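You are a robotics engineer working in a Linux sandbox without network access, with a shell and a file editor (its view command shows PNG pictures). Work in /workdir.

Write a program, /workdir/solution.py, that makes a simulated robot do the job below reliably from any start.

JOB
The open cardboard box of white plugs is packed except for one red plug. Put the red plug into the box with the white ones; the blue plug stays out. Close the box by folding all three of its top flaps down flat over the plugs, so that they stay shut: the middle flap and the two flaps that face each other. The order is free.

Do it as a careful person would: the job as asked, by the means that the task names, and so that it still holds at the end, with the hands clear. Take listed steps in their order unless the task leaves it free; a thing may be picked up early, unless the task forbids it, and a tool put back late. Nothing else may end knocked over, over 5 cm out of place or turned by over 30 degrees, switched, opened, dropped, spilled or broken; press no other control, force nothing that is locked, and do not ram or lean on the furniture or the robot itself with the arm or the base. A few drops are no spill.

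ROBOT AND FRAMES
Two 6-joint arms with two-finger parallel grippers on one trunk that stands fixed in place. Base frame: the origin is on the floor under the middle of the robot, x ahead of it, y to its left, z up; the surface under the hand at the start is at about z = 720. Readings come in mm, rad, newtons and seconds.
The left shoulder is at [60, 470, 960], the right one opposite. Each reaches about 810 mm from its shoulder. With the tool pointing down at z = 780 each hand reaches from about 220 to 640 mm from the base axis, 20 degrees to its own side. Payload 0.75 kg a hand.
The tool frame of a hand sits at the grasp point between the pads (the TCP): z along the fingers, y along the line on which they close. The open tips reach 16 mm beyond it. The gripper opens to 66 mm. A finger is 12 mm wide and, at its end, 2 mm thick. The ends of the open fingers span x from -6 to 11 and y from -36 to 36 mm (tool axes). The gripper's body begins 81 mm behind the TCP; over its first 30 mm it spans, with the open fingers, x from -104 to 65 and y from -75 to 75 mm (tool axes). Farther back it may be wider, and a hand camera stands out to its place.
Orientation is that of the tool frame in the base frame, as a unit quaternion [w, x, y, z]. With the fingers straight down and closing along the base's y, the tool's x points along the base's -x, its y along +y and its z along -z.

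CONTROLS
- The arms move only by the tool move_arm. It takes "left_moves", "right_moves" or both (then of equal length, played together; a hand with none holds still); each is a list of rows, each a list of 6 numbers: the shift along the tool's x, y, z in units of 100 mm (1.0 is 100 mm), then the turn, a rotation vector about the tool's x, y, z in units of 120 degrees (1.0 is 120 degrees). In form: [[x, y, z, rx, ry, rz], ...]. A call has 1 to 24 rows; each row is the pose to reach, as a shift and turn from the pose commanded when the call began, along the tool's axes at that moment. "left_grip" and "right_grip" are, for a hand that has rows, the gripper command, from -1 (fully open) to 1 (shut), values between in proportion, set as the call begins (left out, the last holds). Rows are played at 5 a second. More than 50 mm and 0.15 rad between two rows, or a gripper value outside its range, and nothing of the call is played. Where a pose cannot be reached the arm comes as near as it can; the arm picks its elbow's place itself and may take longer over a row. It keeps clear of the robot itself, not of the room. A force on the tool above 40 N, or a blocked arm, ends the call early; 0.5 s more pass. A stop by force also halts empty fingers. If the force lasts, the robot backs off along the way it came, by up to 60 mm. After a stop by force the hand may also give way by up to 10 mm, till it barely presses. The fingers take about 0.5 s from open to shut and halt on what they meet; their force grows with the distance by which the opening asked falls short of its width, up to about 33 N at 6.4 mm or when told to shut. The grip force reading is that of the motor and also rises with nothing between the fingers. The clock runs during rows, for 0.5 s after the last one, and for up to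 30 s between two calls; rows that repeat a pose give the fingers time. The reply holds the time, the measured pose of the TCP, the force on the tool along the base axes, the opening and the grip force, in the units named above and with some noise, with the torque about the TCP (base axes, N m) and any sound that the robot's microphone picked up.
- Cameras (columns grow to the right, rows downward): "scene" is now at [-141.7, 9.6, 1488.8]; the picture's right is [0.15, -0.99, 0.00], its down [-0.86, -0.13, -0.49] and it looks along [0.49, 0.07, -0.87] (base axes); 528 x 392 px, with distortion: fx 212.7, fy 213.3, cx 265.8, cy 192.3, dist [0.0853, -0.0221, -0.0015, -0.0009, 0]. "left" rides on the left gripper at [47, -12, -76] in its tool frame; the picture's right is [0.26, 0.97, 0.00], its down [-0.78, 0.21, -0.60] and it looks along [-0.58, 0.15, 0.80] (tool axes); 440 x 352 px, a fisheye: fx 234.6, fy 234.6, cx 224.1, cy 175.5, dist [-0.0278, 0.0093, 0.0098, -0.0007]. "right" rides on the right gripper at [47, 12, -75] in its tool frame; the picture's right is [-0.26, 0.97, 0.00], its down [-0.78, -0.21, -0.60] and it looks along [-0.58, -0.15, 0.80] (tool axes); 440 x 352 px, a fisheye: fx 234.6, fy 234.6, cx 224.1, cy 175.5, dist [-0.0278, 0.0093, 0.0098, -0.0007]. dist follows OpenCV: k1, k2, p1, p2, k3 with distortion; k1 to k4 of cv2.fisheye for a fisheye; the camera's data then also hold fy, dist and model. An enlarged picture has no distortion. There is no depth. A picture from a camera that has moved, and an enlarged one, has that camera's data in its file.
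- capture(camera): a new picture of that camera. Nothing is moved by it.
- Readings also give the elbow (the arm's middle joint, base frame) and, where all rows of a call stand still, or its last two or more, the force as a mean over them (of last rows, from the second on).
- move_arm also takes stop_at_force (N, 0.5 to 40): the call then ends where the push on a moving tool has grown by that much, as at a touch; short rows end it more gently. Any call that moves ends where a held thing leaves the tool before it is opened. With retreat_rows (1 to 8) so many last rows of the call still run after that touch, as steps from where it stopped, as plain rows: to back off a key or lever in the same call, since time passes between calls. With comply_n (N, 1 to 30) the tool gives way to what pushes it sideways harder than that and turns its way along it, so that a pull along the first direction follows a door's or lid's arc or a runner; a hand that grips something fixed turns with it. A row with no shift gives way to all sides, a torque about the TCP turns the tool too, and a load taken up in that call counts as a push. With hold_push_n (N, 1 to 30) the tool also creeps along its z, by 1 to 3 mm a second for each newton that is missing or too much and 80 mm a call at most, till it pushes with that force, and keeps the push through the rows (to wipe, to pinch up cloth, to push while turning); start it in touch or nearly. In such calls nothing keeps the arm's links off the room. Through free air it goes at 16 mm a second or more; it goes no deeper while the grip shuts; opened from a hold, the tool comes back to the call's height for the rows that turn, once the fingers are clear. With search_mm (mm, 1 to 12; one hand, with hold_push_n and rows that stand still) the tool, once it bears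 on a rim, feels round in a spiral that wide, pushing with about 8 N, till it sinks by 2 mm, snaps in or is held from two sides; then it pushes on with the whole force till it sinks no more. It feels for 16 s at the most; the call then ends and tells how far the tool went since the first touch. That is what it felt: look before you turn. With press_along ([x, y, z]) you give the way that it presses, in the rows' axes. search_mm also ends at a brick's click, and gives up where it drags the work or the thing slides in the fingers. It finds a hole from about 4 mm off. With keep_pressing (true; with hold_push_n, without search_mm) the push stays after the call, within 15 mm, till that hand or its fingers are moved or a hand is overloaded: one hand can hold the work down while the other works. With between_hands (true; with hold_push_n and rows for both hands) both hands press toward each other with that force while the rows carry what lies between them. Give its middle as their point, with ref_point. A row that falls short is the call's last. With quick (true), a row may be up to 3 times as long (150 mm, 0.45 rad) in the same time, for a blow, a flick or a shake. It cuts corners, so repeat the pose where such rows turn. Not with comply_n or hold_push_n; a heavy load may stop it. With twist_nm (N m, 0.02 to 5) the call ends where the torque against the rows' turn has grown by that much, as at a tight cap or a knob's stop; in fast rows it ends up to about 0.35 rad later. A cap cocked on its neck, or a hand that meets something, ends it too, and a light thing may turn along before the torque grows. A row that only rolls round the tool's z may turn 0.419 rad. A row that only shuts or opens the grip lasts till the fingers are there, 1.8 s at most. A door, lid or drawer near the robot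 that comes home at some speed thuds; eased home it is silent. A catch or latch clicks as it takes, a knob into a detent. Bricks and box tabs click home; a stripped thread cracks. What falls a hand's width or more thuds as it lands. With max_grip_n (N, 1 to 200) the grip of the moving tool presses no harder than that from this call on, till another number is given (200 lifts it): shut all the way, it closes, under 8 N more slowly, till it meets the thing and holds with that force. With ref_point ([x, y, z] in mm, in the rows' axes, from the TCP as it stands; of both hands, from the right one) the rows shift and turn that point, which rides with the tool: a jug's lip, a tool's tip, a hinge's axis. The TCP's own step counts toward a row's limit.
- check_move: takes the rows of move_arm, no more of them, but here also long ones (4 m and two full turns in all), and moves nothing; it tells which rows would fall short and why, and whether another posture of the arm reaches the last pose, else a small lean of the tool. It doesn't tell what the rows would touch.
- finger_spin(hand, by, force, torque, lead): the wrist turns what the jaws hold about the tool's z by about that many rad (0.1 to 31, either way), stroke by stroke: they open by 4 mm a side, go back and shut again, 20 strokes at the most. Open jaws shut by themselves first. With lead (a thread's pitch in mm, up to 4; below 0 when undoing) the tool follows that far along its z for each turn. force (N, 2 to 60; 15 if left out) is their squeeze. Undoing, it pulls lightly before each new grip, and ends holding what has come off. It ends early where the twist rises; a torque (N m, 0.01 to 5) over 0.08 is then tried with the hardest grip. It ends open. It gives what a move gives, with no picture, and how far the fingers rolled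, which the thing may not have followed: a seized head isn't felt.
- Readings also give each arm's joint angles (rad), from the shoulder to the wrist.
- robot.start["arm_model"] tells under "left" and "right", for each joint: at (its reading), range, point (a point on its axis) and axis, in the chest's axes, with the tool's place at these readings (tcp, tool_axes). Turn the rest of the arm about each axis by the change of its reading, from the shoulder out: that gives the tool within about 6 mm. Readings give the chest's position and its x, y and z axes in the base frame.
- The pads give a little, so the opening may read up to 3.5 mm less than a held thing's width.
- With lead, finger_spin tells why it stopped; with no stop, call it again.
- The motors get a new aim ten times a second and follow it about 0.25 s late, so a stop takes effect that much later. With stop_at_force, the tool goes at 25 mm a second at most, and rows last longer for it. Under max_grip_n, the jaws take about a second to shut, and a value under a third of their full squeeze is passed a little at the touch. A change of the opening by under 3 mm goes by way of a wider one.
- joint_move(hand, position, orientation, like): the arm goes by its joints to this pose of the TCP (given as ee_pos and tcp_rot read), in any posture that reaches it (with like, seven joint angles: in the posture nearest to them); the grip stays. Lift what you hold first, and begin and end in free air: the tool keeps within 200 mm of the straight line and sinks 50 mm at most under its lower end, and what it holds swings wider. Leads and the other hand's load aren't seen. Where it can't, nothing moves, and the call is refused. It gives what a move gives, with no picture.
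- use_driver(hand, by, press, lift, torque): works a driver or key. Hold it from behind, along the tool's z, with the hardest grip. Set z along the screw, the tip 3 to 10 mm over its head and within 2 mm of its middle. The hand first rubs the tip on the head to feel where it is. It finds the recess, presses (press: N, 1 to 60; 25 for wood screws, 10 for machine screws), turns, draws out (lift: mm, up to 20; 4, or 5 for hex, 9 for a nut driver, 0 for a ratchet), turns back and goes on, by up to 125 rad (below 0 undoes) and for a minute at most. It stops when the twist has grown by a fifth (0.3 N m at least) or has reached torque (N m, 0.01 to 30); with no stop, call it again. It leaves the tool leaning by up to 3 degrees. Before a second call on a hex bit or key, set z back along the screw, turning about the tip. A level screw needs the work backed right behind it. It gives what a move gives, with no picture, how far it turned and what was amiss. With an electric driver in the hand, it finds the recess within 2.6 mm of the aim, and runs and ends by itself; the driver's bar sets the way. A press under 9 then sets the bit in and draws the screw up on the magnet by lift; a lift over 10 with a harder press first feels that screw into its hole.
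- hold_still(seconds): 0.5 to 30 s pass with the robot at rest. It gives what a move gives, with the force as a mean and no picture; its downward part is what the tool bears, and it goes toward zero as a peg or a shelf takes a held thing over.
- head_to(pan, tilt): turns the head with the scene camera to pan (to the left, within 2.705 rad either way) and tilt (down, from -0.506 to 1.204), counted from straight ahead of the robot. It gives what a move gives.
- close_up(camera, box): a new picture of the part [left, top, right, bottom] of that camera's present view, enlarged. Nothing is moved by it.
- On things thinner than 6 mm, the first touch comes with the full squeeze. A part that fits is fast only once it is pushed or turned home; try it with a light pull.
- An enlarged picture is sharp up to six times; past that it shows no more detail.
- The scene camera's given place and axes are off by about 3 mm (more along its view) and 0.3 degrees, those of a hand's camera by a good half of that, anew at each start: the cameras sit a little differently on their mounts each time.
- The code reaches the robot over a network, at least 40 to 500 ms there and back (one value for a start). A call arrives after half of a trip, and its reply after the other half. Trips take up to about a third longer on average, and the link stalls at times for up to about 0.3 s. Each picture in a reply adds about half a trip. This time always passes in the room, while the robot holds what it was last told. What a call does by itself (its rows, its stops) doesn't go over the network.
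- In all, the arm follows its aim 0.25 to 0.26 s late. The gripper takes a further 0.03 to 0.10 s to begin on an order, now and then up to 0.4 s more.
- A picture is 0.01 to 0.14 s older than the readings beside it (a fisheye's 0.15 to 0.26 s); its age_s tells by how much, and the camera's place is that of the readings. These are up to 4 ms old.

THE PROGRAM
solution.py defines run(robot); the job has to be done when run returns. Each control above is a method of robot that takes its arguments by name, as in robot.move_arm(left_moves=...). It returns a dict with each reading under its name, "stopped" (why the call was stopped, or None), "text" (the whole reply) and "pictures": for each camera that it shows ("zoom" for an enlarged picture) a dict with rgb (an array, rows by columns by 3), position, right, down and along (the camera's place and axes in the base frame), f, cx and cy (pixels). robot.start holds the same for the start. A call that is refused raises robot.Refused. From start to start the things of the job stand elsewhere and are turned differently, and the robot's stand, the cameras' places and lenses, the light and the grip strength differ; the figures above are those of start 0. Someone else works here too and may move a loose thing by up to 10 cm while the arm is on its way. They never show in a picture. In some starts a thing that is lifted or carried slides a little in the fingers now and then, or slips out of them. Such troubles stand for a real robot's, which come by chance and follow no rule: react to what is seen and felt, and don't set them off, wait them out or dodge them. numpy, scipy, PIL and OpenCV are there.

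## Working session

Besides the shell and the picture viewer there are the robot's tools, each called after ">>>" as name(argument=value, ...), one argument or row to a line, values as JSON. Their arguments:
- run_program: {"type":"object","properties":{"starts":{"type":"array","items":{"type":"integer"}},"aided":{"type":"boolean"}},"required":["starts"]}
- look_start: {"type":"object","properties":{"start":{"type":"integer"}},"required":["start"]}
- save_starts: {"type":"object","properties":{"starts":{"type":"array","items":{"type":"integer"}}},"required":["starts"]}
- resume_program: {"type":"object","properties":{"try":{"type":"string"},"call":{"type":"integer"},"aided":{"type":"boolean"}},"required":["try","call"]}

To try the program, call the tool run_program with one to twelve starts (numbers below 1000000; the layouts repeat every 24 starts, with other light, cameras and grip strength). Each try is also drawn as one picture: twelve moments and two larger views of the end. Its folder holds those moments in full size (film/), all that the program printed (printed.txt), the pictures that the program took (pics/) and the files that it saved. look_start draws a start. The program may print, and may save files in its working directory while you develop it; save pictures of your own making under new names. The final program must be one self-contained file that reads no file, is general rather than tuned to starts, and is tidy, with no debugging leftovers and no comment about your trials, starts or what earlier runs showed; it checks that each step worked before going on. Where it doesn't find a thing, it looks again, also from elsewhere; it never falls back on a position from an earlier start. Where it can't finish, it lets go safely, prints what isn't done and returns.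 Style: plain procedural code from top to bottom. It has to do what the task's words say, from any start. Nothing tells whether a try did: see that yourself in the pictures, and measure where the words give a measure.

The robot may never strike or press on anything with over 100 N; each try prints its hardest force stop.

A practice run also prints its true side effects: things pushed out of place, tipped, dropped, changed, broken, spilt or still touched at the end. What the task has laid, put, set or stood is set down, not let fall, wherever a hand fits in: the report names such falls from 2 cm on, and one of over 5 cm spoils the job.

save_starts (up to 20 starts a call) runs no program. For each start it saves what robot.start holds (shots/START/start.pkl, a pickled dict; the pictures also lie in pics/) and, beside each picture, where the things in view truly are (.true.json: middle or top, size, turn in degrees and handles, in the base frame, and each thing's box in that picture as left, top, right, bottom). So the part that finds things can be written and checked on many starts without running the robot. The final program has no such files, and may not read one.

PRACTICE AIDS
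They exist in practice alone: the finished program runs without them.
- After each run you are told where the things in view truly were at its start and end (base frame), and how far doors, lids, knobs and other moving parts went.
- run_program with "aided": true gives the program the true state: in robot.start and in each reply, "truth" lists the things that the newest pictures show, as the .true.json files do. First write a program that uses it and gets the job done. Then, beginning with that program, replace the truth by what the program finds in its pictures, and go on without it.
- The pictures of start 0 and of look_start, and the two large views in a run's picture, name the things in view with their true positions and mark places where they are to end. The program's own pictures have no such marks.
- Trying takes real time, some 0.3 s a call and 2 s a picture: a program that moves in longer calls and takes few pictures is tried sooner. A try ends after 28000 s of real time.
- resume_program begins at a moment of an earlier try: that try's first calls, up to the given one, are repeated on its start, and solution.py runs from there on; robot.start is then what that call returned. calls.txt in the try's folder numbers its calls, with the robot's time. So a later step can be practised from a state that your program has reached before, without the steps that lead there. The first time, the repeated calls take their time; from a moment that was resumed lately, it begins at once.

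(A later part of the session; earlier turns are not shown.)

```bash
cd /workdir && wc -l dev/p*.py && cat dev/p1.py dev/p2.py
```

```text
  112 dev/p1.py
  172 dev/p2.py
  371 dev/p3.py
  204 dev/p4.py
   21 dev/pile.py
  880 total
"""Put the red plug into the cardboard box, then fold the box's three flaps shut.

The head camera finds the box, its flaps and the plug. The joint readings are a few degrees
off, so before a hand touches anything its own camera sights the box to learn those errors.
Lengths are in mm and angles in rad; a pose is a 4 x 4 matrix in the base frame.
"""
from itertools import product
from types import SimpleNamespace

import cv2
import numpy as np
from scipy.spatial.transform import Rotation

X, Y, Z = np.eye(3)
DEG = np.pi / 180
TABLE = 720.0

# The box's frame has its origin on the floor under the box's middle, x toward the middle flap.
# A flap's angle is 0 when it is shut, 90 degrees when upright and 180 when it points outward.
HALF_DEPTH, HALF_WIDTH, RIM, FRONT_RIM = 78.0, 86.0, 799.0, 787.0
FLAPS = [  # the middle flap is hinged lowest, so it has to go down first
    SimpleNamespace(name='middle', heading=0.0, reach=79.0, height=798.0, length=55.0, half=82.5),
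    SimpleNamespace(name='left', heading=90 * DEG, reach=86.0, height=799.0, length=47.0, half=74.5),
    SimpleNamespace(name='right', heading=-90 * DEG, reach=86.0, height=799.0, length=47.0, half=74.5),
]
ROUGHLY_OPEN = np.array([100, 205, 205]) * DEG
FLAT = 8 * DEG
CLEAR_HEIGHT = 915.0  # a hand this high passes over an upright flap

# The plug's body: its outline round the place where it is gripped, pins toward -x.
PLUG_WIDTH, PLUG_HEIGHT = 29.0, 15.0
PLUG_OUTLINE = [(x, side * y) for side in (1, -1)
                for x, y in [(-14, 14.3), (8, 14.3), (15, 9.5), (23, 9.5)][::side]]

# The hand, in its tool frame: where the fingers end, the corners of a finger, and as blocks
# the fingers' rail, the spine across it, the camera and the wrist.
OPENING, GRIP_OPENING = 66.0, 56.0
FINGERTIP = np.array([2.5, 0, 16])
FINGER = np.array([*product((-8, 13), (-2, 5), [18]), *product((-30, 33), (-2, 42), [-50])])
HAND_BLOCKS = np.array([[(-42, -77, -125), (42, 77, -79)], [(-104, -35, -150), (65, 35, -81)],
                        [(40, -25, -90), (65, 25, -62)], [(-70, -55, -220), (50, 55, -150)]])
DECK_EDGE, DECK_TOP = 165.0, 895.0  # the robot's own deck

# The joints: how far each trails its aim through friction, and how far off its reading may be.
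PLAY = np.array([3, 21, 7, 6, 5, 6]) / 1000
READING_ERROR = np.array([2, 2, 2.5, 4.5, 2.5, 2.5]) * DEG
LEAST_FRICTION = 4.5  # N, as it shows in the force reading of a sinking hand
REAL_JOINTS = [0, 1, 3, 4, 5, 6]

EDGE_DIRECTIONS = 12
GOOD_MATCH = 0.34
ATTEMPTS = 5


# ---------------------------------------------------------------- geometry

def pose(turn=(0, 0, 0), at=(0, 0, 0)):
    """Pose from a rotation vector and a position; either may be a stack."""
    turn, at = np.broadcast_arrays(turn, at)
    matrix = np.tile(np.eye(4), turn.shape[:-1] + (1, 1))
    matrix[..., :3, :3] = Rotation.from_rotvec(np.array(turn, float)).as_matrix()
    matrix[..., :3, 3] = at
    return matrix


def turn_of(matrix):
    return Rotation.from_matrix(matrix[..., :3, :3]).as_rotvec()


def carry(matrix, points):
    return points @ matrix[..., :3, :3].swapaxes(-1, -2) + matrix[..., None, :3, 3]


def raised(matrix, height):
    return pose(at=height * Z) @ matrix


def aloft(matrix):
    return raised(matrix, max(CLEAR_HEIGHT - matrix[2, 3], 0))


def unit(vector):
    return vector / np.linalg.norm(vector)


def ramp(value, low, high):
    return np.clip((value - low) / (high - low), 0, 1)


def hinge_pose(flap):
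    """The middle of a flap's hinge in the box's frame, x pointing out of the box."""
    return pose(flap.heading * Z) @ pose(at=(flap.reach, 0, flap.height))


def flap_direction(angle):
    """From the hinge to the free edge, in the hinge's frame."""
    return np.sin(angle) * Z - np.cos(angle) * X


def box_faces(angles):
    """The three flaps and the four walls, each as a corner and two sides."""
    faces = []
    for flap, angle in zip(FLAPS, angles):
        corners = np.array([-flap.half * Y, flap.half * Y, flap.length * flap_direction(angle) - flap.half * Y])
        corner, beside, above = carry(hinge_pose(flap), corners)
        faces.append([corner, beside - corner, above - corner])
    a, b = HALF_DEPTH, HALF_WIDTH
    walls = [((-a, -b, TABLE), 2 * b * Y, FRONT_RIM), ((a, -b, TABLE), 2 * b * Y, RIM),
             ((-a, b, TABLE), 2 * a * X, RIM), ((-a, -b, TABLE), 2 * a * X, RIM)]
    return np.array(faces + [[corner, foot, (top - TABLE) * Z] for corner, foot, top in walls])


# ---------------------------------------------------------------- the arms

def make_arm(start, side):
    model = start['arm_model'][side]
    zero, axes, points, ranges = (np.array(model[key])[REAL_JOINTS] for key in ('at', 'axis', 'point', 'range'))
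    chest, tool = np.eye(4), pose(at=model['tcp'])
    chest[:3] = np.column_stack([*start['chest axes'], start['chest position']])
    tool[:3, :3] = np.transpose(model['tool_axes'])
    ranges[2, 0], ranges[4, 0] = 0.4, 0.1  # keep off the stretched elbow and the straight wrist
    return SimpleNamespace(side=side, sign=1 if side == 'left' else -1, chest=chest, tool=tool, zero=zero,
                           axes=axes, points=points, ranges=ranges, joints=zero, aim=zero, lead=np.zeros(6),
                           gap=OPENING, squeeze=0.0, push=0.0, error=np.zeros(6), doubt=np.diag(READING_ERROR ** 2))


def forward(arm, joints):
    """The tool's pose and the Jacobian at these joint angles, which may be a stack."""
    link, lines = arm.chest, []
    for axis, point, angle in zip(arm.axes, arm.points, (joints - arm.zero).T):
        link = link @ pose(np.multiply.outer(angle, axis), point) @ pose(at=-point)
        lines.append((link[..., :3, :3] @ axis, link[..., :3, :3] @ point + link[..., :3, 3]))
    tool = link @ arm.tool
    columns = [np.concatenate([np.cross(axis, tool[..., :3, 3] - point), axis], -1) for axis, point in lines]
    return tool, np.stack(columns, -1)


def tool_pose(arm):
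    """Where the tool really is, as far as the readings' error is known."""
    return forward(arm, arm.joints + arm.error)[0]


def inverse(arm, goals):
    """Joint readings for a stack of poses, and how far (rad) each lies inside the joints' ranges."""
    joints = np.tile(arm.zero * (1, 1, 1, 0, 1, 1), (len(goals), 1))
    for _ in range(25):
        tool, jacobian = forward(arm, joints + arm.error)
        miss = np.hstack([goals[:, :3, 3] - tool[:, :3, 3], turn_of(goals @ np.linalg.inv(tool))])
        step = np.linalg.solve(jacobian, miss[..., None])[..., 0]
        joints[:, :5] = np.clip(joints + step.clip(-0.3, 0.3), *arm.ranges.T)[:, :5]
        joints[:, 5] = (joints[:, 5] + step[:, 5] + np.pi) % (2 * np.pi) - np.pi
    room = np.minimum(joints - arm.ranges[:, 0], arm.ranges[:, 1] - joints).min(1)
    return joints, room - np.abs(miss * (0.01, 0.01, 0.01, 1, 1, 1)).max(1)


def subdivide(arm, joints, stride):
    """A path of joint angles in steps of at most stride mm and 0.12 rad at the tool."""
    path = [joints[0]]
    for first, last in zip(joints, joints[1:]):
        tools = forward(arm, np.linspace(first, last, 9))[0]
        steps = np.linalg.inv(tools[:-1]) @ tools[1:]
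        longest = max(np.linalg.norm(steps[:, :3, 3], axis=1).max() / stride,
                      np.linalg.norm(turn_of(steps), axis=1).max() / 0.12)
        path += list(np.linspace(first, last, int(8 * longest) + 2)[1:])


def route(arm, goals, stride):
    """Joint aims that take the tool through these poses, each ahead by its friction. None if out of reach."""
    joints, room = inverse(arm, np.array(goals))
    if room.min() < -0.1:
        return None
    path = subdivide(arm, np.vstack([arm.joints, joints]), stride)
    leads = [arm.lead]
    for step in np.diff(path, axis=0):
        leads.append(np.clip(leads[-1] + 8 * step, -PLAY, PLAY))
    arm.aim, arm.lead = arm.joints + arm.lead, leads[-1]
    return subdivide(arm, path + leads, 47)[1:]


def play(robot, arm, aims, **options):
    """Send joint aims as rows of move_arm and let the arm settle. False if it was stopped or refused."""
    for part in np.array_split(np.vstack([aims, aims[-1]]), len(aims) // 24 + 1):
        steps = np.linalg.inv(forward(arm, arm.aim)[0]) @ forward(arm, part)[0]
        rows = np.hstack([steps[:, :3, 3] / 100, turn_of(steps) / (120 * DEG)])
        try:
            reply = robot.move_arm(**{arm.side + '_moves': rows.tolist()}, **options)
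        except robot.Refused:
            return False
        arm.aim, arm.joints = part[-1], np.array(reply[arm.side + '_joint angles'])[REAL_JOINTS]
        arm.gap, arm.squeeze = reply[arm.side + '_finger_gap'], reply[arm.side + '_gripper_force']
        arm.push = reply[arm.side + '_contact_force'][2]
        if reply['stopped']:
            arm.aim, arm.lead = arm.joints, np.zeros(6)
            return False
    return True


def move(robot, arm, goals, stride=40):
    aims = route(arm, goals, stride)
    return aims is not None and play(robot, arm, aims)


def arrive(robot, arm, goals, stride=40, within=4):
    """Move through free air, and correct what the soft joints leave undone at the end."""
    for _ in range(3):
        if not move(robot, arm, goals, stride):
            return False
        goals = goals[-1:]
        if np.linalg.norm((tool_pose(arm) - goals[0])[:3, 3]) < within:
            break
    return True


def touch_down(robot, arm, approach, lowest, force):
    """Come down through the approach poses, then in small steps toward lowest till the hand bears on something.

    The upward force that is read on the way down is the joints' friction; a touch adds force (N) to it.
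    """
    if not move(robot, arm, approach, 9):
        return False
    friction = max(arm.push, LEAST_FRICTION)
    aims = route(arm, [lowest], 3)
    for aim in [] if aims is None else aims:
        before = arm.aim
        if not play(robot, arm, aim[None]):
            return False
        if arm.push > friction + force:
            return play(robot, arm, before[None])
    return False


def set_opening(robot, arm, width):
    """Work the fingers. A stop by force halts them too, so then the order is given again."""
    for _ in range(3):
        if play(robot, arm, np.array([arm.aim] * 2), **{arm.side + '_grip': 1 - 2 * width / OPENING}):
            break


def park(robot, arm):
    """Rise clear of the box, and wait high up at the side, out of the head camera's view of the table."""
    here = tool_pose(arm)
    if here[2, 3] < CLEAR_HEIGHT - 20:
        for height in np.arange(CLEAR_HEIGHT - here[2, 3], 0, -15):
            if move(robot, arm, [raised(here, height)], 25):
                break
    move(robot, arm, [pose(np.pi * Y, (330, 315 * arm.sign, 1040))])


def viewpoint(box, tool):
    """A tool pose with the same attitude, high up, from which the hand's camera has the box in view."""
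    camera, sight_line = tool[:3, :3] @ (47, 0, -75), tool[:3, :3] @ (-0.36, 0, 0.93)
    place = box.pose[:3, 3] + FRONT_RIM * Z - camera
    place += sight_line * (CLEAR_HEIGHT - place[2]) / min(sight_line[2], -0.3)
    return pose(turn_of(tool), (max(place[0], DECK_EDGE + 85), place[1], CLEAR_HEIGHT))


def cardboard_around(box, tools):
    """Points all over the box, in the frame of each of these tool poses."""
    points = [corner + a * u + b * v for corner, a, b in box_faces(box.angles)
              for u in np.linspace(0, 1, 12) for v in (0.2, 0.6, 1)]
    return carry(np.linalg.inv(tools) @ box.pose, np.array(points))


def merits(arm, box, plans):
    """For each plan (a stack of poses): 1 if it is reached with ease and the hand's body stays clear, else less.

    A nearly straight elbow is avoided, because it makes the joints' friction read as a large force.
    """
    goals = np.reshape(plans, (-1, 4, 4))
    cardboard = cardboard_around(box, goals)
    joints, room = inverse(arm, goals)
    margins = [room / 0.2, (joints[:, 2] - 0.2) / 0.8]
    for low, high in HAND_BLOCKS:
        corners = carry(goals, np.array(list(product(*zip(low, high)))))
        margins += [(corners[..., 2].min(1) - TABLE - 15) / 12,
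                    np.maximum(corners[..., 0] - DECK_EDGE, corners[..., 2] - DECK_TOP).min(1) / 12,
                    np.maximum(low - cardboard, cardboard - high).max(2).min(1) / 12]
    return np.min(margins, axis=0).reshape(len(plans), -1).min(1).clip(None, 1)


def whim(count, attempt):
    """Random costs that grow with the attempts, so that a plan which has failed is not simply repeated."""
    return 0.1 * attempt * np.random.default_rng(attempt).random(count)
```

```bash
cd /workdir && cat dev/p3.py
```

```text
# ---------------------------------------------------------------- pictures

def project(picture, points):
    """Pixel positions of points given in the base frame."""
    x, y, z = ((points - picture['position']) @ picture[axis] for axis in ('right', 'down', 'along'))
    if picture.get('model') == 'fisheye':
        radius = np.hypot(x, y) + 1e-9
        angle = np.arctan2(radius, z)
        scale = angle * np.polyval([*picture['dist'][::-1], 1], angle ** 2) / radius
    else:
        scale = 1 / np.maximum(z, 1)
        if 'dist' in picture:
            k1, k2, _, _, k3 = picture['dist']
            scale = scale * np.polyval([k3, k2, k1, 1], (x * x + y * y) * scale ** 2)
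    return np.stack([x * scale * picture['f'] + picture['cx'],
                     y * scale * picture.get('fy', picture['f']) + picture['cy']], -1)


def locate(picture, pixel, height):
    """The point at this height that shows at this pixel."""
    point = np.array([*(picture['position'] + 0.5 * (picture['position'][2] - height) * picture['along'])[:2], height])
    for _ in range(30):
        at = project(picture, point + np.array([0 * X, X, Y]))
        point[:2] += np.linalg.lstsq((at[1:] - at[0]).T, pixel - at[0], rcond=None)[0].clip(-60, 60)
    return point


def enlarge(robot, view, point, radius):
    """An enlarged picture from the head camera of what lies within radius of a point."""
    height, width = view['rgb'].shape[:2]
    half = radius * view['f'] / np.linalg.norm(point - view['position']) * np.array([1, height / width])
    middle = np.clip(project(view, point), half, (width, height) - half)
    frame = [int(value) for value in (*(middle - half), *(middle + half))]
    picture = dict(robot.close_up(camera='scene', box=frame)['pictures']['zoom'])
    picture['free'] = np.ones(picture['rgb'].shape[:2], np.uint8)
    return picture


def hand_picture(robot, arm):
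    """A picture from a hand's camera, its place put right for the readings' error, fingers and plug masked."""
    picture = dict(robot.capture(camera=arm.side)['pictures'][arm.side])
    fix = tool_pose(arm) @ np.linalg.inv(forward(arm, arm.joints)[0])
    picture['position'] = fix[:3, :3] @ picture['position'] + fix[:3, 3]
    picture.update({axis: fix[:3, :3] @ picture[axis] for axis in ('right', 'down', 'along')})
    picture['free'] = np.ones(picture['rgb'].shape[:2], np.uint8)
    for side in 1, -1:
        finger = carry(tool_pose(arm), (FINGER + arm.gap / 2 * Y) * (1, side, 1))
        cv2.fillConvexPoly(picture['free'], cv2.convexHull(project(picture, finger).astype(np.int32)), 0)
    for mask in red_patches(picture)[:1]:
        picture['free'][cv2.dilate(mask.astype(np.uint8), np.ones((13, 13))) > 0] = 0
    return picture


def pixels_at(picture, at):
    """Row and column for pixel positions, and whether they are in the picture and not behind a finger."""
    pixel = np.rint(at).astype(int).clip(4, np.array(picture['free'].shape[::-1]) - 5)
    column, row = pixel[..., 0], pixel[..., 1]
    return row, column, (np.abs(pixel - at).max(-1) < 1) & (picture['free'][row, column] > 0)


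def climb(score, start, spread, rounds, seed=0):
    """Cross-entropy search for the state with the best score(states, round)."""
    generator = np.random.default_rng(seed)
    state, covariance = start, np.diag(np.square(spread))
    for number, stage in enumerate(rounds):
        tries = generator.multivariate_normal(state, covariance, 240 if number else 960)
        best = tries[np.argsort(-score(tries, stage))[:30]]
        covariance = 0.3 * covariance + 0.7 * (best - state).T @ (best - state) / len(best)
        state = best.mean(0)
    return state


# ---------------------------------------------------------------- seeing the box

def tan_map(rgb):
    """How much each pixel has the colour of cardboard (0 to 1), judged against the whitest things in view."""
    r, g, b = cv2.split(cv2.GaussianBlur(rgb, (0, 0), 1) + 5)
    red, yellow, light = np.log(r / g), np.log(g / b), g / np.percentile(g, 98)
    cast = np.percentile(yellow[light > 0.6], 5).clip(-0.03, 0.09)
    tint = ramp(yellow - cast - 0.3 * np.maximum(red, 0.1), -0.01, 0.025)
    return np.maximum(tint, ramp(g, 225, 245)) * ramp(red - cast / 2, 0.38, 0.30) * ramp(light, 0.17, 0.34)


def mark_cardboard(picture):
    """Add a map of plain tan surfaces and, for each direction, of the distance to their edges."""
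    if 'card' in picture:
        return
    rgb = picture['rgb'].astype(np.float32)
    rows, columns = np.mgrid[:rgb.shape[0], :rgb.shape[1]].astype(np.float32)

    def shifted(image, by):
        return cv2.remap(image, columns + float(by[0]), rows + float(by[1]), cv2.INTER_LINEAR,
                         borderMode=cv2.BORDER_REPLICATE)

    normals = [np.array([np.cos(a), np.sin(a)]) for a in np.arange(EDGE_DIRECTIONS) * np.pi / EDGE_DIRECTIONS]
    y, x = np.mgrid[-9:10, -9:10]
    contrasts = []
    for c, s in normals:
        across, along = x * c + y * s, y * c - x * s
        kernel = across * np.exp(-across ** 2 / 2.9 - along ** 2 / 32)
        contrasts.append(np.linalg.norm(cv2.filter2D(np.log(rgb + 25), -1, 2 * kernel / np.abs(kernel).sum()), axis=2))
    strongest = np.max(contrasts, axis=0)
    card = cv2.morphologyEx(tan_map(rgb) * ramp(strongest, 0.2, 0.1), cv2.MORPH_OPEN, np.ones((4, 4)))
    texture = cv2.medianBlur((255 * strongest).clip(0, 255).astype(np.uint8), 17) / 255
    least = np.maximum(2.2 * texture, 0.08)
    distances = []
    for side, (normal, contrast) in product((1, -1), zip(normals, contrasts)):
        crest = np.maximum.reduce([shifted(contrast, normal), shifted(contrast, -normal), 0.8 * strongest])
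        beside = np.maximum(shifted(card, 4 * side * normal), shifted(card, 7 * side * normal))
        edges = (contrast >= np.maximum(crest, least)) & (beside >= 0.3)
        distances.append(cv2.distanceTransform((~edges).astype(np.uint8), cv2.DIST_L2, 3))
    picture.update(card=card, edge_distances=np.minimum(distances, 200))


def inner_wall(faces, number, eye):
    """Whether this face is a wall that shows its inside, which the plugs partly hide."""
    corner, foot, _ = faces[number]
    return number >= len(FLAPS) and (eye - corner) @ (corner + foot / 2 - TABLE * Z) < 0


def box_samples(angles, eye):
    """Points of the box that show from eye, in its frame, and beside each a second one along its edge.

    For a point inside a face the two are the same.
    """
    faces = box_faces(angles)
    points, onward = [], []
    for number, (corner, a, b) in enumerate(faces):
        facing = unit(np.cross(a, b)) @ unit(corner + (a + b) / 2 - eye)
        if abs(facing) < 0.15:
            continue
        from_inside = inner_wall(faces, number, eye)
        edges = [(corner + a + b, -a), (corner, a), (corner + a, b), (corner + b, -b)]
        for start, side in edges[:1] if from_inside else edges:
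            count = 9 if np.linalg.norm(side) < 100 else 16
            points += list(start + np.outer(np.arange(0.5, count) / count, side))
            onward += [np.sign(facing) * unit(side)] * count
        if not from_inside:
            points += [corner + a * u + b * v for u in np.linspace(0.1, 0.9, 8) for v in (0.25, 0.5, 0.75)]
            onward += [np.zeros(3)] * 24
    points, seen = np.array(points), np.ones(len(points), bool)
    for corner, a, b in faces:
        normal = unit(np.cross(a, b))
        depth = (corner - points) @ normal
        share = depth / ((eye - points) @ normal + 1e-9)
        hit = points + (eye - points) * share[:, None] - corner
        within = np.array([share, hit @ a / (a @ a), hit @ b / (b @ b)])
        seen &= (np.abs(depth) < 0.7) | (np.abs(within - 0.5) > 0.5).any(0)
    return points[seen], (points + onward)[seen]


def samples_for(picture, where, angles):
    return box_samples(angles, np.linalg.solve(where, [*picture['position'], 1])[:3])


def support(picture, where, samples, slack):
    """How well the picture bears out each sample (above 0 if it does; edges within slack pixels)."""
    at, onward = (project(picture, carry(where, points)) for points in samples)
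    step = onward - at
    direction = np.rint(np.arctan2(step[..., 0], -step[..., 1]) * EDGE_DIRECTIONS / np.pi).astype(int)
    row, column, in_view = pixels_at(picture, at)
    on_edge = np.exp(-0.5 * (picture['edge_distances'][direction % (2 * EDGE_DIRECTIONS), row, column] / slack) ** 2)
    worth = np.where(step.any(-1), on_edge - 0.5, min(slack / 2, 1) * (picture['card'][row, column] - 0.8))
    return np.where(in_view, worth, -0.2)


def nearest_edges(picture, at, onward, reach):
    """For outline points: the edge found across each within some reach, its normal and its strength."""
    step = (onward - at) / (np.linalg.norm(onward - at, axis=1, keepdims=True) + 1e-9)
    normal = step[:, ::-1] * (-1, 1)
    offsets = np.arange(-12, 12.1, 0.25)

    def profile(image, aside):
        grid = ((at + aside * step)[:, None] + offsets[:, None] * normal[:, None]).astype(np.float32)
        return cv2.remap(image, grid, None, cv2.INTER_LINEAR, borderMode=cv2.BORDER_REPLICATE)

    smooth = cv2.GaussianBlur(picture['rgb'].astype(np.float32), (0, 0), 0.7)
    colour = np.mean([profile(smooth, aside) for aside in np.linspace(-3, 3, 5)], axis=0)
    slope = np.linalg.norm(np.roll(colour, -4, 1) - np.roll(colour, 4, 1), axis=2)
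    card = profile(picture['card'], 0)
    beside = np.maximum(np.roll(card, -16, 1), np.roll(card, -24, 1))
    crest = (slope >= np.maximum(np.roll(slope, 1, 1), np.roll(slope, -1, 1))) & (np.abs(offsets) <= 6)
    worth = crest * slope ** 2 / (slope ** 2 + 900) * (0.3 + 0.7 * beside) * np.exp(-0.5 * (offsets / reach) ** 2)
    return at + offsets[worth.argmax(1), None] * normal, normal, worth.max(1) * pixels_at(picture, at)[2]


def fit_box(picture, angles, placing, size, slack, seed=0):
    """Fit the box's outline to a picture. placing turns states (unit normal beforehand) into its poses.

    Gives the state, its covariance and the match (0 to 1).
    """
    mark_cardboard(picture)
    samples = samples_for(picture, placing(np.zeros(size)), angles)
    state = climb(lambda tries, stage: support(picture, placing(tries), samples, stage).mean(1)
                  - 0.002 * (tries ** 2).sum(1), np.zeros(size), np.ones(size), np.geomspace(slack, 1.3, 20), seed)
    points, onward = samples_for(picture, placing(state), angles)
    outline = (points != onward).any(1)
    for reach in np.geomspace(5, 1.5, 9):
        at, ahead = (project(picture, carry(placing(state), each[outline])) for each in (points, onward))
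        found, normal, strength = nearest_edges(picture, at, ahead, reach)
        for _ in range(3):
            tries = state + np.vstack([np.zeros(size), 0.01 * np.eye(size)])
            miss = ((project(picture, carry(placing(tries), points[outline])) - found) * normal).sum(-1)
            slope = (miss[1:] - miss[0]) / 0.01
            trust = strength / (1 + (2 * miss[0] / reach) ** 2) / 2
            covariance = np.linalg.inv(slope * trust @ slope.T + np.eye(size))
            state = state - covariance @ (slope @ (trust * miss[0]) + state)
    return state, covariance, strength.sum() / max(pixels_at(picture, at)[2].sum(), 50)


def settle_box(picture, where, angles):
    """The pose on the table near where that fits a head picture best, and its match.

    The camera's given place is unsure along its view, so that is fitted too: the picture comes back corrected.
    """
    def on_table(states):
        return where @ pose(states[..., 2:3] * 0.1 * Z, states[..., :3] * (10, 10, 0))

    def nearer(states):
        return 8 * states[..., 3:] * picture['along']

    state, _, match = fit_box(picture, angles, lambda states: pose(at=-nearer(states)) @ on_table(states), 4, 7)
    return on_table(state), match, {**picture, 'position': picture['position'] + nearer(state)}


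def search_box(picture, angles):
    """The best pose anywhere on the table within the hands' reach, and its match."""
    mark_cardboard(picture)
    spots = np.array(list(product(range(170, 560, 14), range(-260, 300, 14), [0])))
    best = []
    for turn in np.outer(np.arange(0, 360, 15) * DEG, Z):
        samples = [points[::2] for points in samples_for(picture, pose(turn, 350 * X), angles)]
        scores = (support(picture, pose(turn, spots), samples, 5).mean(1) + 0.25) * np.sqrt(len(samples[0]))
        best += [(scores[k], pose(turn, spots[k])) for k in np.argsort(-scores)[:2]]
    best.sort(key=lambda entry: -entry[0])
    return max((settle_box(picture, where, angles) for _, where in best[:4]), key=lambda fit: fit[1])


def measure_flaps(picture, where, expected):
    """Each flap's angle: roughly the one at which a drawing of the box explains most of the picture, then finely."""
    eye = np.linalg.solve(where, [*picture['position'], 1])[:3]
    card = cv2.dilate(picture['card'], np.ones((5, 5)))
    edges = cv2.GaussianBlur((picture['edge_distances'].min(0) == 0).astype(np.float32), (0, 0), 0.7)

    def explained(guess):
        drawn, faces = np.zeros(card.shape, np.uint8), box_faces(guess)
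        for number in sorted(range(len(faces)), key=lambda each: each < len(FLAPS)):
            if not inner_wall(faces, number, eye):
                corner, a, b = faces[number]
                outline = project(picture, carry(where, corner + np.array([0 * a, a, a + b, b])))
                outline = np.rint(16 * outline).astype(np.int32)
                cv2.fillConvexPoly(drawn, outline, 1, shift=4)
                cv2.polylines(drawn, [outline], True, 2, thickness=4, shift=4)
        return (0.1 * (card[drawn == 1] - 0.7).sum() + (edges[drawn == 2] - 0.03).sum()
                - 20 * np.abs(guess - expected).sum())

    def fit(guess):
        return support(picture, where, samples_for(picture, where, guess), 1.5).sum()

    angles = expected
    for which in np.eye(len(FLAPS)):
        others = angles * (1 - which)
        angles = max((others + angle * which for angle in np.arange(0, 231, 2) * DEG), key=explained)
        angles = max((np.maximum(angles + change * which, 0) for change in np.arange(-4, 5) * DEG), key=fit)
    return angles


def look_at_box(robot, head, box):
    """Bring the box's pose and its flaps' angles up to date with the head camera. False if it isn't seen."""
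    for pan, tilt in (None, None), (0, 0.95), (0.3, 0.8), (-0.3, 1.1):
        if pan is not None:
            robot.head_to(pan=pan, tilt=tilt)
            head.view = robot.capture(camera='scene')['pictures']['scene']
            where = search_box(enlarge(robot, head.view, np.array([360, 20, 780]), 340), box.angles)[0]
        elif (where := box.pose) is None:
            continue
        picture, angles = enlarge(robot, head.view, where[:3, 3] + 780 * Z, 190), box.angles
        for _ in range(2):
            where, match, head.close = settle_box(picture, where, angles)
            angles = measure_flaps(head.close, where, box.angles)
        if match > GOOD_MATCH:
            box.pose, box.angles = where, angles
            return True
    return False


def sight_box(robot, arm, box):
    """Learn the error of an arm's readings from how its camera sees the box. False if it doesn't see it."""
    picture = hand_picture(robot, arm)
    spread = np.linalg.cholesky(arm.doubt + np.eye(6) * (0.5 * DEG) ** 2)

    def placing(states):
        really = forward(arm, arm.joints + arm.error + states @ spread.T)[0]
        return tool_pose(arm) @ np.linalg.inv(really) @ box.pose

    fits = [fit_box(picture, box.angles, placing, 6, slack, seed) for seed, slack in enumerate((20, 12, 12, 7))]
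    state, covariance, match = max(fits, key=lambda fit: fit[2])
    if match < GOOD_MATCH:
        return False
    arm.error, arm.doubt = arm.error + spread @ state, spread @ covariance @ spread.T
    return True


def survey_box(robot, arm, box, attempt):
    """Learn the readings' error afresh, from the arm's own side of the box, from where all of it shows."""
    arm.error, arm.doubt = np.zeros(6), np.diag(READING_ERROR ** 2)
    slanted = pose(-arm.sign * (35, 45, 25)[attempt % 3] * DEG * X) @ pose(np.pi * Y)
    return move(robot, arm, [viewpoint(box, slanted)]) and sight_box(robot, arm, box)


# ---------------------------------------------------------------- seeing the red plug

def red_patches(picture):
    """Masks of the largest patches of strong red."""
    r, g, b = cv2.split(cv2.GaussianBlur(picture['rgb'].astype(np.float32), (0, 0), 0.8) + 5)
    red = (r > 2.2 * g) & (r > 70) & (np.log(g / b) < 0.5 * np.log(r / g))
    red = cv2.morphologyEx(red.astype(np.uint8), cv2.MORPH_OPEN, np.ones((2, 2)))
    _, labels, stats, _ = cv2.connectedComponentsWithStats(cv2.morphologyEx(red, cv2.MORPH_CLOSE, np.ones((3, 3))))
    return [labels == 1 + k for k in np.argsort(-stats[1:, 4])[:5] if stats[1 + k, 4] > 25]


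def overlap(picture, patch, where):
    """How far the silhouette of a plug at where coincides with a patch (0 to 1)."""
    corners = np.array([(x, y, z * PLUG_HEIGHT) for z in (-0.5, 0.5) for x, y in PLUG_OUTLINE])
    rows, columns = patch
    origin = np.array([columns.min(), rows.min()]) - 30
    drawn = np.zeros((np.ptp(rows) + 60, np.ptp(columns) + 60), np.uint8)
    faces = np.rint(16 * (project(picture, carry(where, corners)) - origin)).astype(np.int32).reshape(2, -1, 2)
    for polygon in [*faces, *np.stack([*faces, *np.roll(faces[::-1], 1, 1)], 1)]:
        cv2.fillPoly(drawn, [polygon], 1, shift=4)
    shared = drawn[rows - origin[1], columns - origin[0]].sum()
    return shared / (drawn.sum() + len(rows) - shared)


def find_plug(picture):
    """The red plug as it lies on the table, flat or on its edge, or None.

    The camera's height is unsure by some millimetres, so the plug's apparent size has a say in its distance.
    """
    best = None
    for mask, roll in product(red_patches(picture), (0, 90 * DEG)):
        patch = np.nonzero(mask)
        height, width = (PLUG_WIDTH, PLUG_HEIGHT) if roll else (PLUG_HEIGHT, PLUG_WIDTH)
        middle = locate(picture, np.mean(patch, axis=1)[::-1], TABLE + height / 2)
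        ray = unit(picture['position'] - middle)

        def placing(state):
            x, y, turn, nearer = state
            return pose(turn * Z, middle + x * X + y * Y + nearer * ray) @ pose(at=-3 * X)

        def match(state):
            return overlap(picture, patch, placing(state) @ pose(roll * X)) - 0.03 * (state[3] / 15) ** 2

        state = max(np.outer(np.arange(0, 360, 15) * DEG, (0, 0, 1, 0)), key=match)
        for size in (2, 2, 2, 2, 1, 1, 1, 1, 0.5, 0.5, 0.5, 0.5):
            state = max(state + size * np.vstack([np.zeros(4), np.eye(4), -np.eye(4)]) * (1, 1, 0.05, 4), key=match)
        if match(state) > (best.match if best else 0.6):
            best = SimpleNamespace(pose=placing(state), height=height, width=width, match=match(state))
    return best


def plug_in_box(picture, box):
    """Whether red shows through the box's opening."""
    for mask in red_patches(picture):
        point = locate(picture, np.mean(np.nonzero(mask), axis=1)[::-1], FRONT_RIM)
        x, y = np.linalg.solve(box.pose, [*point, 1])[:2]
        if abs(x) < HALF_DEPTH and abs(y) < HALF_WIDTH:
            return True
    return False
```

```bash
cd /workdir && cat dev/p4.py; cat dev/build.sh; cat dev/wrap.py; cat dev/ed.py
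```

```text
# ---------------------------------------------------------------- putting the plug in

def grip_pose(spot, lean):
    """The tool with its fingertips at spot's origin, closing along its y and leaning toward its -x."""
    return spot @ pose((np.pi - lean) * Y) @ pose(at=-FINGERTIP)


def finger_room(box, tools):
    """How far the box stays from the wedge of the open fingers at each of these tool poses."""
    x, y, z = np.moveaxis(cardboard_around(box, tools) - FINGERTIP, -1, 0)
    up = np.clip(-z, 0, 66)
    return np.max([np.abs(x) - 9 - 0.33 * up, np.abs(y) - GRIP_OPENING / 2 - 3 - 0.56 * up, z, -z - 97], axis=0).min(1)


def plan_transfer(arm, box, plug, attempt, rather=None):
    """How to grip the plug, and how to turn it over the box, so that the arm reaches both places.

    pick is in the base frame and place in the box's. Grips like that of the plan rather are preferred.
    """
    foot = raised(plug.pose, 4 - plug.height / 2)
    leans = np.arange(-25, 31, 5) * DEG
    picks = np.array([grip_pose(foot @ pose(flip * Z), lean) for flip in (0, np.pi) for lean in leans])
    pick_merits = np.minimum(merits(arm, box, [[pick, aloft(pick)] for pick in picks]), finger_room(box, picks) / 10)
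    pick_merits -= 0.05 * picks[:, 0, 0] + 0.5 * np.abs(np.tile(leans, 2)) + whim(len(picks), attempt)
    if rather:
        pick_merits -= 0.4 * np.linalg.norm(turn_of(picks @ np.linalg.inv(rather.pick)), axis=1)
    spots = list(product(np.arange(-180, 180, 15) * DEG, (15, 5)))
    beds = [pose(turn * Z, (back, 5, TABLE + 32)) for turn, back in spots]
    places = np.array([[grip_pose(bed, lean) for bed in beds] for lean in leans])
    ways = [[viewpoint(box, place), aloft(place), place] for place in box.pose @ places.reshape(-1, 4, 4)]
    place_merits = merits(arm, box, ways).reshape(len(leans), -1)
    place_merits -= [0.05 * abs(turn) - 0.015 * back for turn, back in spots]
    both = pick_merits + np.tile(place_merits.max(1), 2)
    lean = both.argmax() % len(leans)
    return SimpleNamespace(arm=arm, pick=picks[both.argmax()], place=places[lean, place_merits[lean].argmax()],
                           merit=both.max())


def seek_plug(robot, arms, head):
    """Look for the red plug on the table: with the head, and then with each hand from above."""
    for x, y, radius in (430, -150, 200), (400, 0, 450):
        if plug := find_plug(enlarge(robot, head.view, np.array([x, y, TABLE]), radius)):
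            return plug
    for arm in arms:
        for x in 400, 280:
            if move(robot, arm, [grip_pose(pose(at=(x, 200 * arm.sign, CLEAR_HEIGHT)), -20 * DEG)]):
                plug = plug or find_plug(hand_picture(robot, arm))
        park(robot, arm)
        if plug:
            return plug
    return None


def holding(arm):
    return arm.squeeze > 10 and arm.gap > PLUG_HEIGHT / 2


def pick_up(robot, arm, box, plan, attempt):
    """Close in on the plug by the hand's camera and lift it. Gives the plan, or None if it isn't held."""
    set_opening(robot, arm, GRIP_OPENING)
    way = [aloft(plan.pick), raised(plan.pick, 110)]
    for _ in range(6):
        if not arrive(robot, arm, way) or not (plug := find_plug(hand_picture(robot, arm))):
            return None
        plan = plan_transfer(arm, box, plug, attempt, plan)
        hover = raised(plan.pick, 45)
        shift, turn = np.linalg.norm((hover - way[-1])[:2, 3]), np.abs(hover - way[-1])[:3, :3].max()
        if shift > 30 or turn > 0.3:
            way = [aloft(way[-1]), aloft(hover), raised(plan.pick, 110)]
        elif shift > 10 or way[-1][2, 3] > hover[2, 3] + 30:
            way = [hover]
        else:
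            break
    else:
        return None
    if not touch_down(robot, arm, [raised(plan.pick, 25), raised(plan.pick, 10)], raised(plan.pick, -25), 3.5):
        return None
    move(robot, arm, [raised(tool_pose(arm), 2)])  # fingertips that bear on the table would jam as they close
    set_opening(robot, arm, 0)
    if not holding(arm):
        set_opening(robot, arm, GRIP_OPENING)
        return None
    move(robot, arm, [raised(plan.pick, 60), aloft(plan.pick)], 25)
    return plan if holding(arm) else None


def set_down(robot, arm, expected):
    """If the plug is held: lower it till it rests on something, let go and rise."""
    if holding(arm) and arrive(robot, arm, [aloft(expected), raised(expected, 60)], 25):
        touch_down(robot, arm, [raised(expected, 22)], raised(expected, -34), 3.5)
        here = tool_pose(arm)
        set_opening(robot, arm, arm.gap + 10)
        move(robot, arm, [raised(here, 40)], 10)


def bring_to_box(robot, arm, head, box, plan):
    """Carry the plug over the box. If the hand doesn't find the box there, the head looks where it has gone."""
    if move(robot, arm, [viewpoint(box, box.pose @ plan.place)]) and sight_box(robot, arm, box):
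        return True
    if not (holding(arm) and move(robot, arm, [aloft(plan.pick)]) and look_at_box(robot, head, box)
            and move(robot, arm, [viewpoint(box, box.pose @ plan.place)])):
        return False
    sight_box(robot, arm, box)
    return True


def put_plug_in(robot, arms, head, box, attempt):
    """One attempt at taking the red plug from the table into the box."""
    if not (plug := seek_plug(robot, arms, head)):
        return
    plan = max((plan_transfer(arm, box, plug, attempt) for arm in arms), key=lambda each: each.merit)
    arm = plan.arm
    if survey_box(robot, arm, box, attempt) and (plan := pick_up(robot, arm, box, plan, attempt)):
        if bring_to_box(robot, arm, head, box, plan):
            set_down(robot, arm, box.pose @ plan.place)
        for _ in range(ATTEMPTS):
            set_down(robot, arm, plan.pick)
    park(robot, arm)
    set_opening(robot, arm, OPENING)


# ---------------------------------------------------------------- folding a flap

def fold_pose(box, flap, angle, side, swing, gap=0.0):
    """The open hand with its outer finger behind a flap at this angle, gap mm off it.

    While the flap points outward its edge rests on the finger's inner face, which slopes at
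    50 degrees; farther up the fingertip pushes it. The hand always leans outward, so the other
    finger stays clear. side picks the finger; swing leans the hand along the hinge.
    """
    slope = min(angle, 140 * DEG)
    lap = np.interp(angle / DEG, (140, 200), (14, 20))
    tip = flap.length * flap_direction(angle) - lap * flap_direction(slope) + gap * flap_direction(slope + 90 * DEG)
    lean = max(slope - 90 * DEG, 18 * DEG)
    return (box.pose @ hinge_pose(flap) @ pose(lean * Y, tip) @ pose(side * 90 * DEG * Z)
            @ pose((np.pi + swing) * Y) @ pose(at=side * OPENING / 2 * Y - FINGERTIP))


def fold_path(box, number, side, swing, count):
    """The poses for folding a flap: to view it, high over it, before it, behind it, and count along its arc."""
    flap, angle = FLAPS[number], max(box.angles[number], 100 * DEG)
    entry = fold_pose(box, flap, angle, side, swing, gap=np.interp(angle / DEG, (140, 200), (20, 10)))
    ready = entry @ pose(at=-45 * Z)
    arc = [fold_pose(box, flap, each, side, swing) for each in np.linspace(angle, 10 * DEG, count)]
    return [viewpoint(box, entry), aloft(ready), ready, entry, *arc]


def plan_fold(arms, box, number, attempt):
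    """The arm that folds this flap most easily, and its path."""
    choices = list(product((1, -1), np.arange(-40, 41, 5) * DEG))
    plans = np.array([fold_path(box, number, *choice, 4) for choice in choices])
    costs = 0.8 * np.abs(choices)[:, 1] + 0.05 * plans[:, 0, 0, 0] + whim(len(plans), attempt)
    worth = np.array([merits(arm, box, plans) - costs for arm in arms])
    which, best = np.unravel_index(worth.argmax(), worth.shape)
    return arms[which], fold_path(box, number, *choices[best], max(10, int(box.angles[number] / (10 * DEG))))


def fold_flap(robot, arms, box, number, attempt):
    """One attempt at folding a flap down and pressing it home.

    A first attempt is broken off if the hand doesn't find the box where it was, as it may have been moved.
    """
    arm, (view, high, ready, entry, *arc) = plan_fold(arms, box, number, attempt)
    if (survey_box(robot, arm, box, attempt) and move(robot, arm, [view])
            and (sight_box(robot, arm, box) or attempt > 0) and arrive(robot, arm, [high, ready], 20)):
        sight_box(robot, arm, box)
        if arrive(robot, arm, [entry], 12) and touch_down(robot, arm, arc, raised(arc[-1], -25), 6.5):
            box.angles[number] = 0
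            move(robot, arm, [raised(arc[-1], 35)], 15)
    park(robot, arm)


# ---------------------------------------------------------------- the job

def run(robot):
    arms = [make_arm(robot.start, side) for side in ('left', 'right')]
    head = SimpleNamespace(view=None, close=None)
    box = SimpleNamespace(pose=None, angles=ROUGHLY_OPEN.copy())
    for arm in arms:
        park(robot, arm)

    for attempt in range(ATTEMPTS + 1):
        if not look_at_box(robot, head, box):
            print('Not done: the box was not found, so it is neither filled nor closed.')
            return
        if plug_in_box(head.close, box):
            break
        if attempt == ATTEMPTS:
            print('Not done: the red plug is not in the box, so the box is left open.')
            return
        put_plug_in(robot, arms, head, box, attempt)

    attempts = [0] * len(FLAPS)
    while standing := [number for number, angle in enumerate(box.angles) if angle > FLAT]:
        number = standing[0]
        if attempts[number] == ATTEMPTS:
            print('Not done: these flaps are not flat:', ', '.join(FLAPS[each].name for each in standing))
            return
        fold_flap(robot, arms, box, number, attempts[number])
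        attempts[number] += 1
        if not look_at_box(robot, head, box):
            print('Not done: the box was lost from sight while it was being closed.')
            return
    print('Done: the red plug is in the box and all three flaps lie flat.')
#!/bin/bash
cd /workdir; cat dev/p1.py dev/p2.py dev/p3.py dev/p4.py > dev/sol.py
if [ "$1" = final ]; then cp dev/sol.py solution.py; else cat dev/sol.py dev/wrap.py $1 > solution.py; fi
python3 -m py_compile solution.py


# ======== development wrapper ========
import pickle, copy, time
np.set_printoptions(precision=1, suppress=True, linewidth=220)
_S = dict(truth={}, r=None, n=0, log=[], pic=None)
class _Robot:
    def __init__(s, r): s.r = r; s.start = r.start; s.Refused = r.Refused; _note(r.start)
    def __getattr__(s, name):
        def call(**k):
            r = getattr(s.r, name)(**k); _S['n'] += 1; _note(r)
            if r.get('stopped') or any('reach' in key for key in r): print('   !!', _S['n'], name, r.get('stopped'), [key for key in r if 'reach' in key])
            return r
        return call
def _note(r):
    if 'left_ee_pos' in r: _S['r'] = r
    if r.get('pictures'): _S['pic'] = list(r['pictures'].values())[-1]
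    for t in r.get('truth') or []:
        if t['name'] != 'white plug': _S['truth'][t['name']] = t
def _tr():
    T = _S['truth']
    if 'cardboard box' not in T: return ''
    b = T['cardboard box']; r = T.get('red plug', {})
    return 'TRUE box %s %.0f flaps %s red %s y%s t%s' % (b['centre'][:2], b['yaw'] + 90, [T.get(n + ' box flap', {}).get('now') for n in ('back', 'left', 'right')], r.get('centre'), r.get('yaw'), r.get('tilt'))
def _slim(p): return {k: v for k, v in p.items() if k not in ('card', 'edge_distances')}
def _wrap(name, after):
    f = globals()[name]
    def g(*a, **k):
        before = copy.deepcopy([x for x in a if isinstance(x, SimpleNamespace) and not hasattr(x, 'view')])
        out = f(*a, **k); after(out, before, *a, **k); return out
    globals()[name] = g
def _p(*a): print('[%d t%.0f]' % (_S['n'], _S['r']['time']), *a)
def _a(out, before, *a, **k): _S['match'] = out[2]; _S.setdefault('matches', []).append(round(out[2], 2))
_wrap('fit_box', _a)
def _a(out, before, robot, head, box):
    _p('LOOK', out, 'match %.2f' % _S['match'], *([box.pose[:2, 3], '%.1f' % (turn_of(box.pose)[2] / DEG), box.angles / DEG] if box.pose is not None else []), _tr())
    _S['log'].append(dict(kind='look', n=_S['n'], pic=_slim(head.close), before=before, box=copy.deepcopy(box), truth=copy.deepcopy(_S['truth'])))
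_wrap('look_at_box', _a)
def _a(out, before, robot, arm, box):
    _p('SIGHT', arm.side, out, np.array(_S['matches'][-4:]) * 100, 'err', arm.error / DEG, 'tip moved', (tool_pose(arm) - tool_pose(SimpleNamespace(**{**vars(arm), 'error': before[0].error})))[:3, 3], 'total', (tool_pose(arm) - forward(arm, arm.joints)[0])[:3, 3])
    _S['log'].append(dict(kind='sight', n=_S['n'], pic=_slim(_S['pic']), before=before, arm=copy.deepcopy(arm), truth=copy.deepcopy(_S['truth'])))
_wrap('sight_box', _a)
def _a(out, before, picture):
    _p('PLUG', *([out.pose[:3, 3], '%.0f' % (turn_of(out.pose)[2] / DEG), 'h', out.height, 'match %.2f' % out.match] if out else ['none']), _tr().split('red')[-1])
    _S['log'].append(dict(kind='plug', n=_S['n'], pic=_slim(picture), plug=out, truth=copy.deepcopy(_S['truth'])))
_wrap('find_plug', _a)
def _a(out, before, robot, arm, goals, stride=40, **k):
    t = tool_pose(arm)
    _p('   move', arm.side, out, 'to', goals[-1][:3, 3], 'miss', (t - goals[-1])[:3, 3], turn_of(t @ np.linalg.inv(goals[-1])) / DEG, 'F', _S['r'][arm.side + '_contact_force'], 'gap', arm.gap, _tr() if stride < 16 else '')
_wrap('move', _a)
_wrap('set_opening', lambda out, before, robot, arm, width: _p('   grip', round(width), 'gap', arm.gap, 'squeeze', arm.squeeze, _tr().split('red')[-1]))
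_wrap('plug_in_box', lambda out, before, *a: _p('INBOX', out))
def _a(out, before, robot, arm, aims, **k):
    if len(aims) == 1: _p('      step z %.1f lag %.1f' % (tool_pose(arm)[2, 3], (forward(arm, arm.joints)[0] - forward(arm, arm.aim)[0])[2, 3]), tool_pose(arm)[:2, 3], 'F', _S['r'][arm.side + '_contact_force'], _tr().split('red')[-1])
    _S['log'].append(dict(kind='play', n=_S['n'], before=before[0], arm=copy.deepcopy(arm), aims=aims, F=_S['r'][arm.side + '_contact_force'], M=_S['r'][arm.side + '_torque']))
_wrap('play', _a)
_run = run
def run(robot):
    import io, contextlib
    out = io.StringIO()
    try:
        with contextlib.redirect_stdout(out): _run(_Robot(robot))
    finally:
        pickle.dump(_S['log'], open('log.pkl', 'wb')); open('trace.txt', 'w').write(out.getvalue())
        print('\n'.join(l for l in out.getvalue().splitlines() if l[0] != '['))
def sub(f,a,b):
    f='dev/%s.py'%f
    s=open(f).read(); assert s.count(a)==1,(f,a,s.count(a)); open(f,'w').write(s.replace(a,b))
def between(f,a,b,new):
    f='dev/%s.py'%f
    s=open(f).read(); i=s.index(a); j=s.index(b,i+1) if b else len(s); open(f,'w').write(s[:i]+new+s[j:])
```

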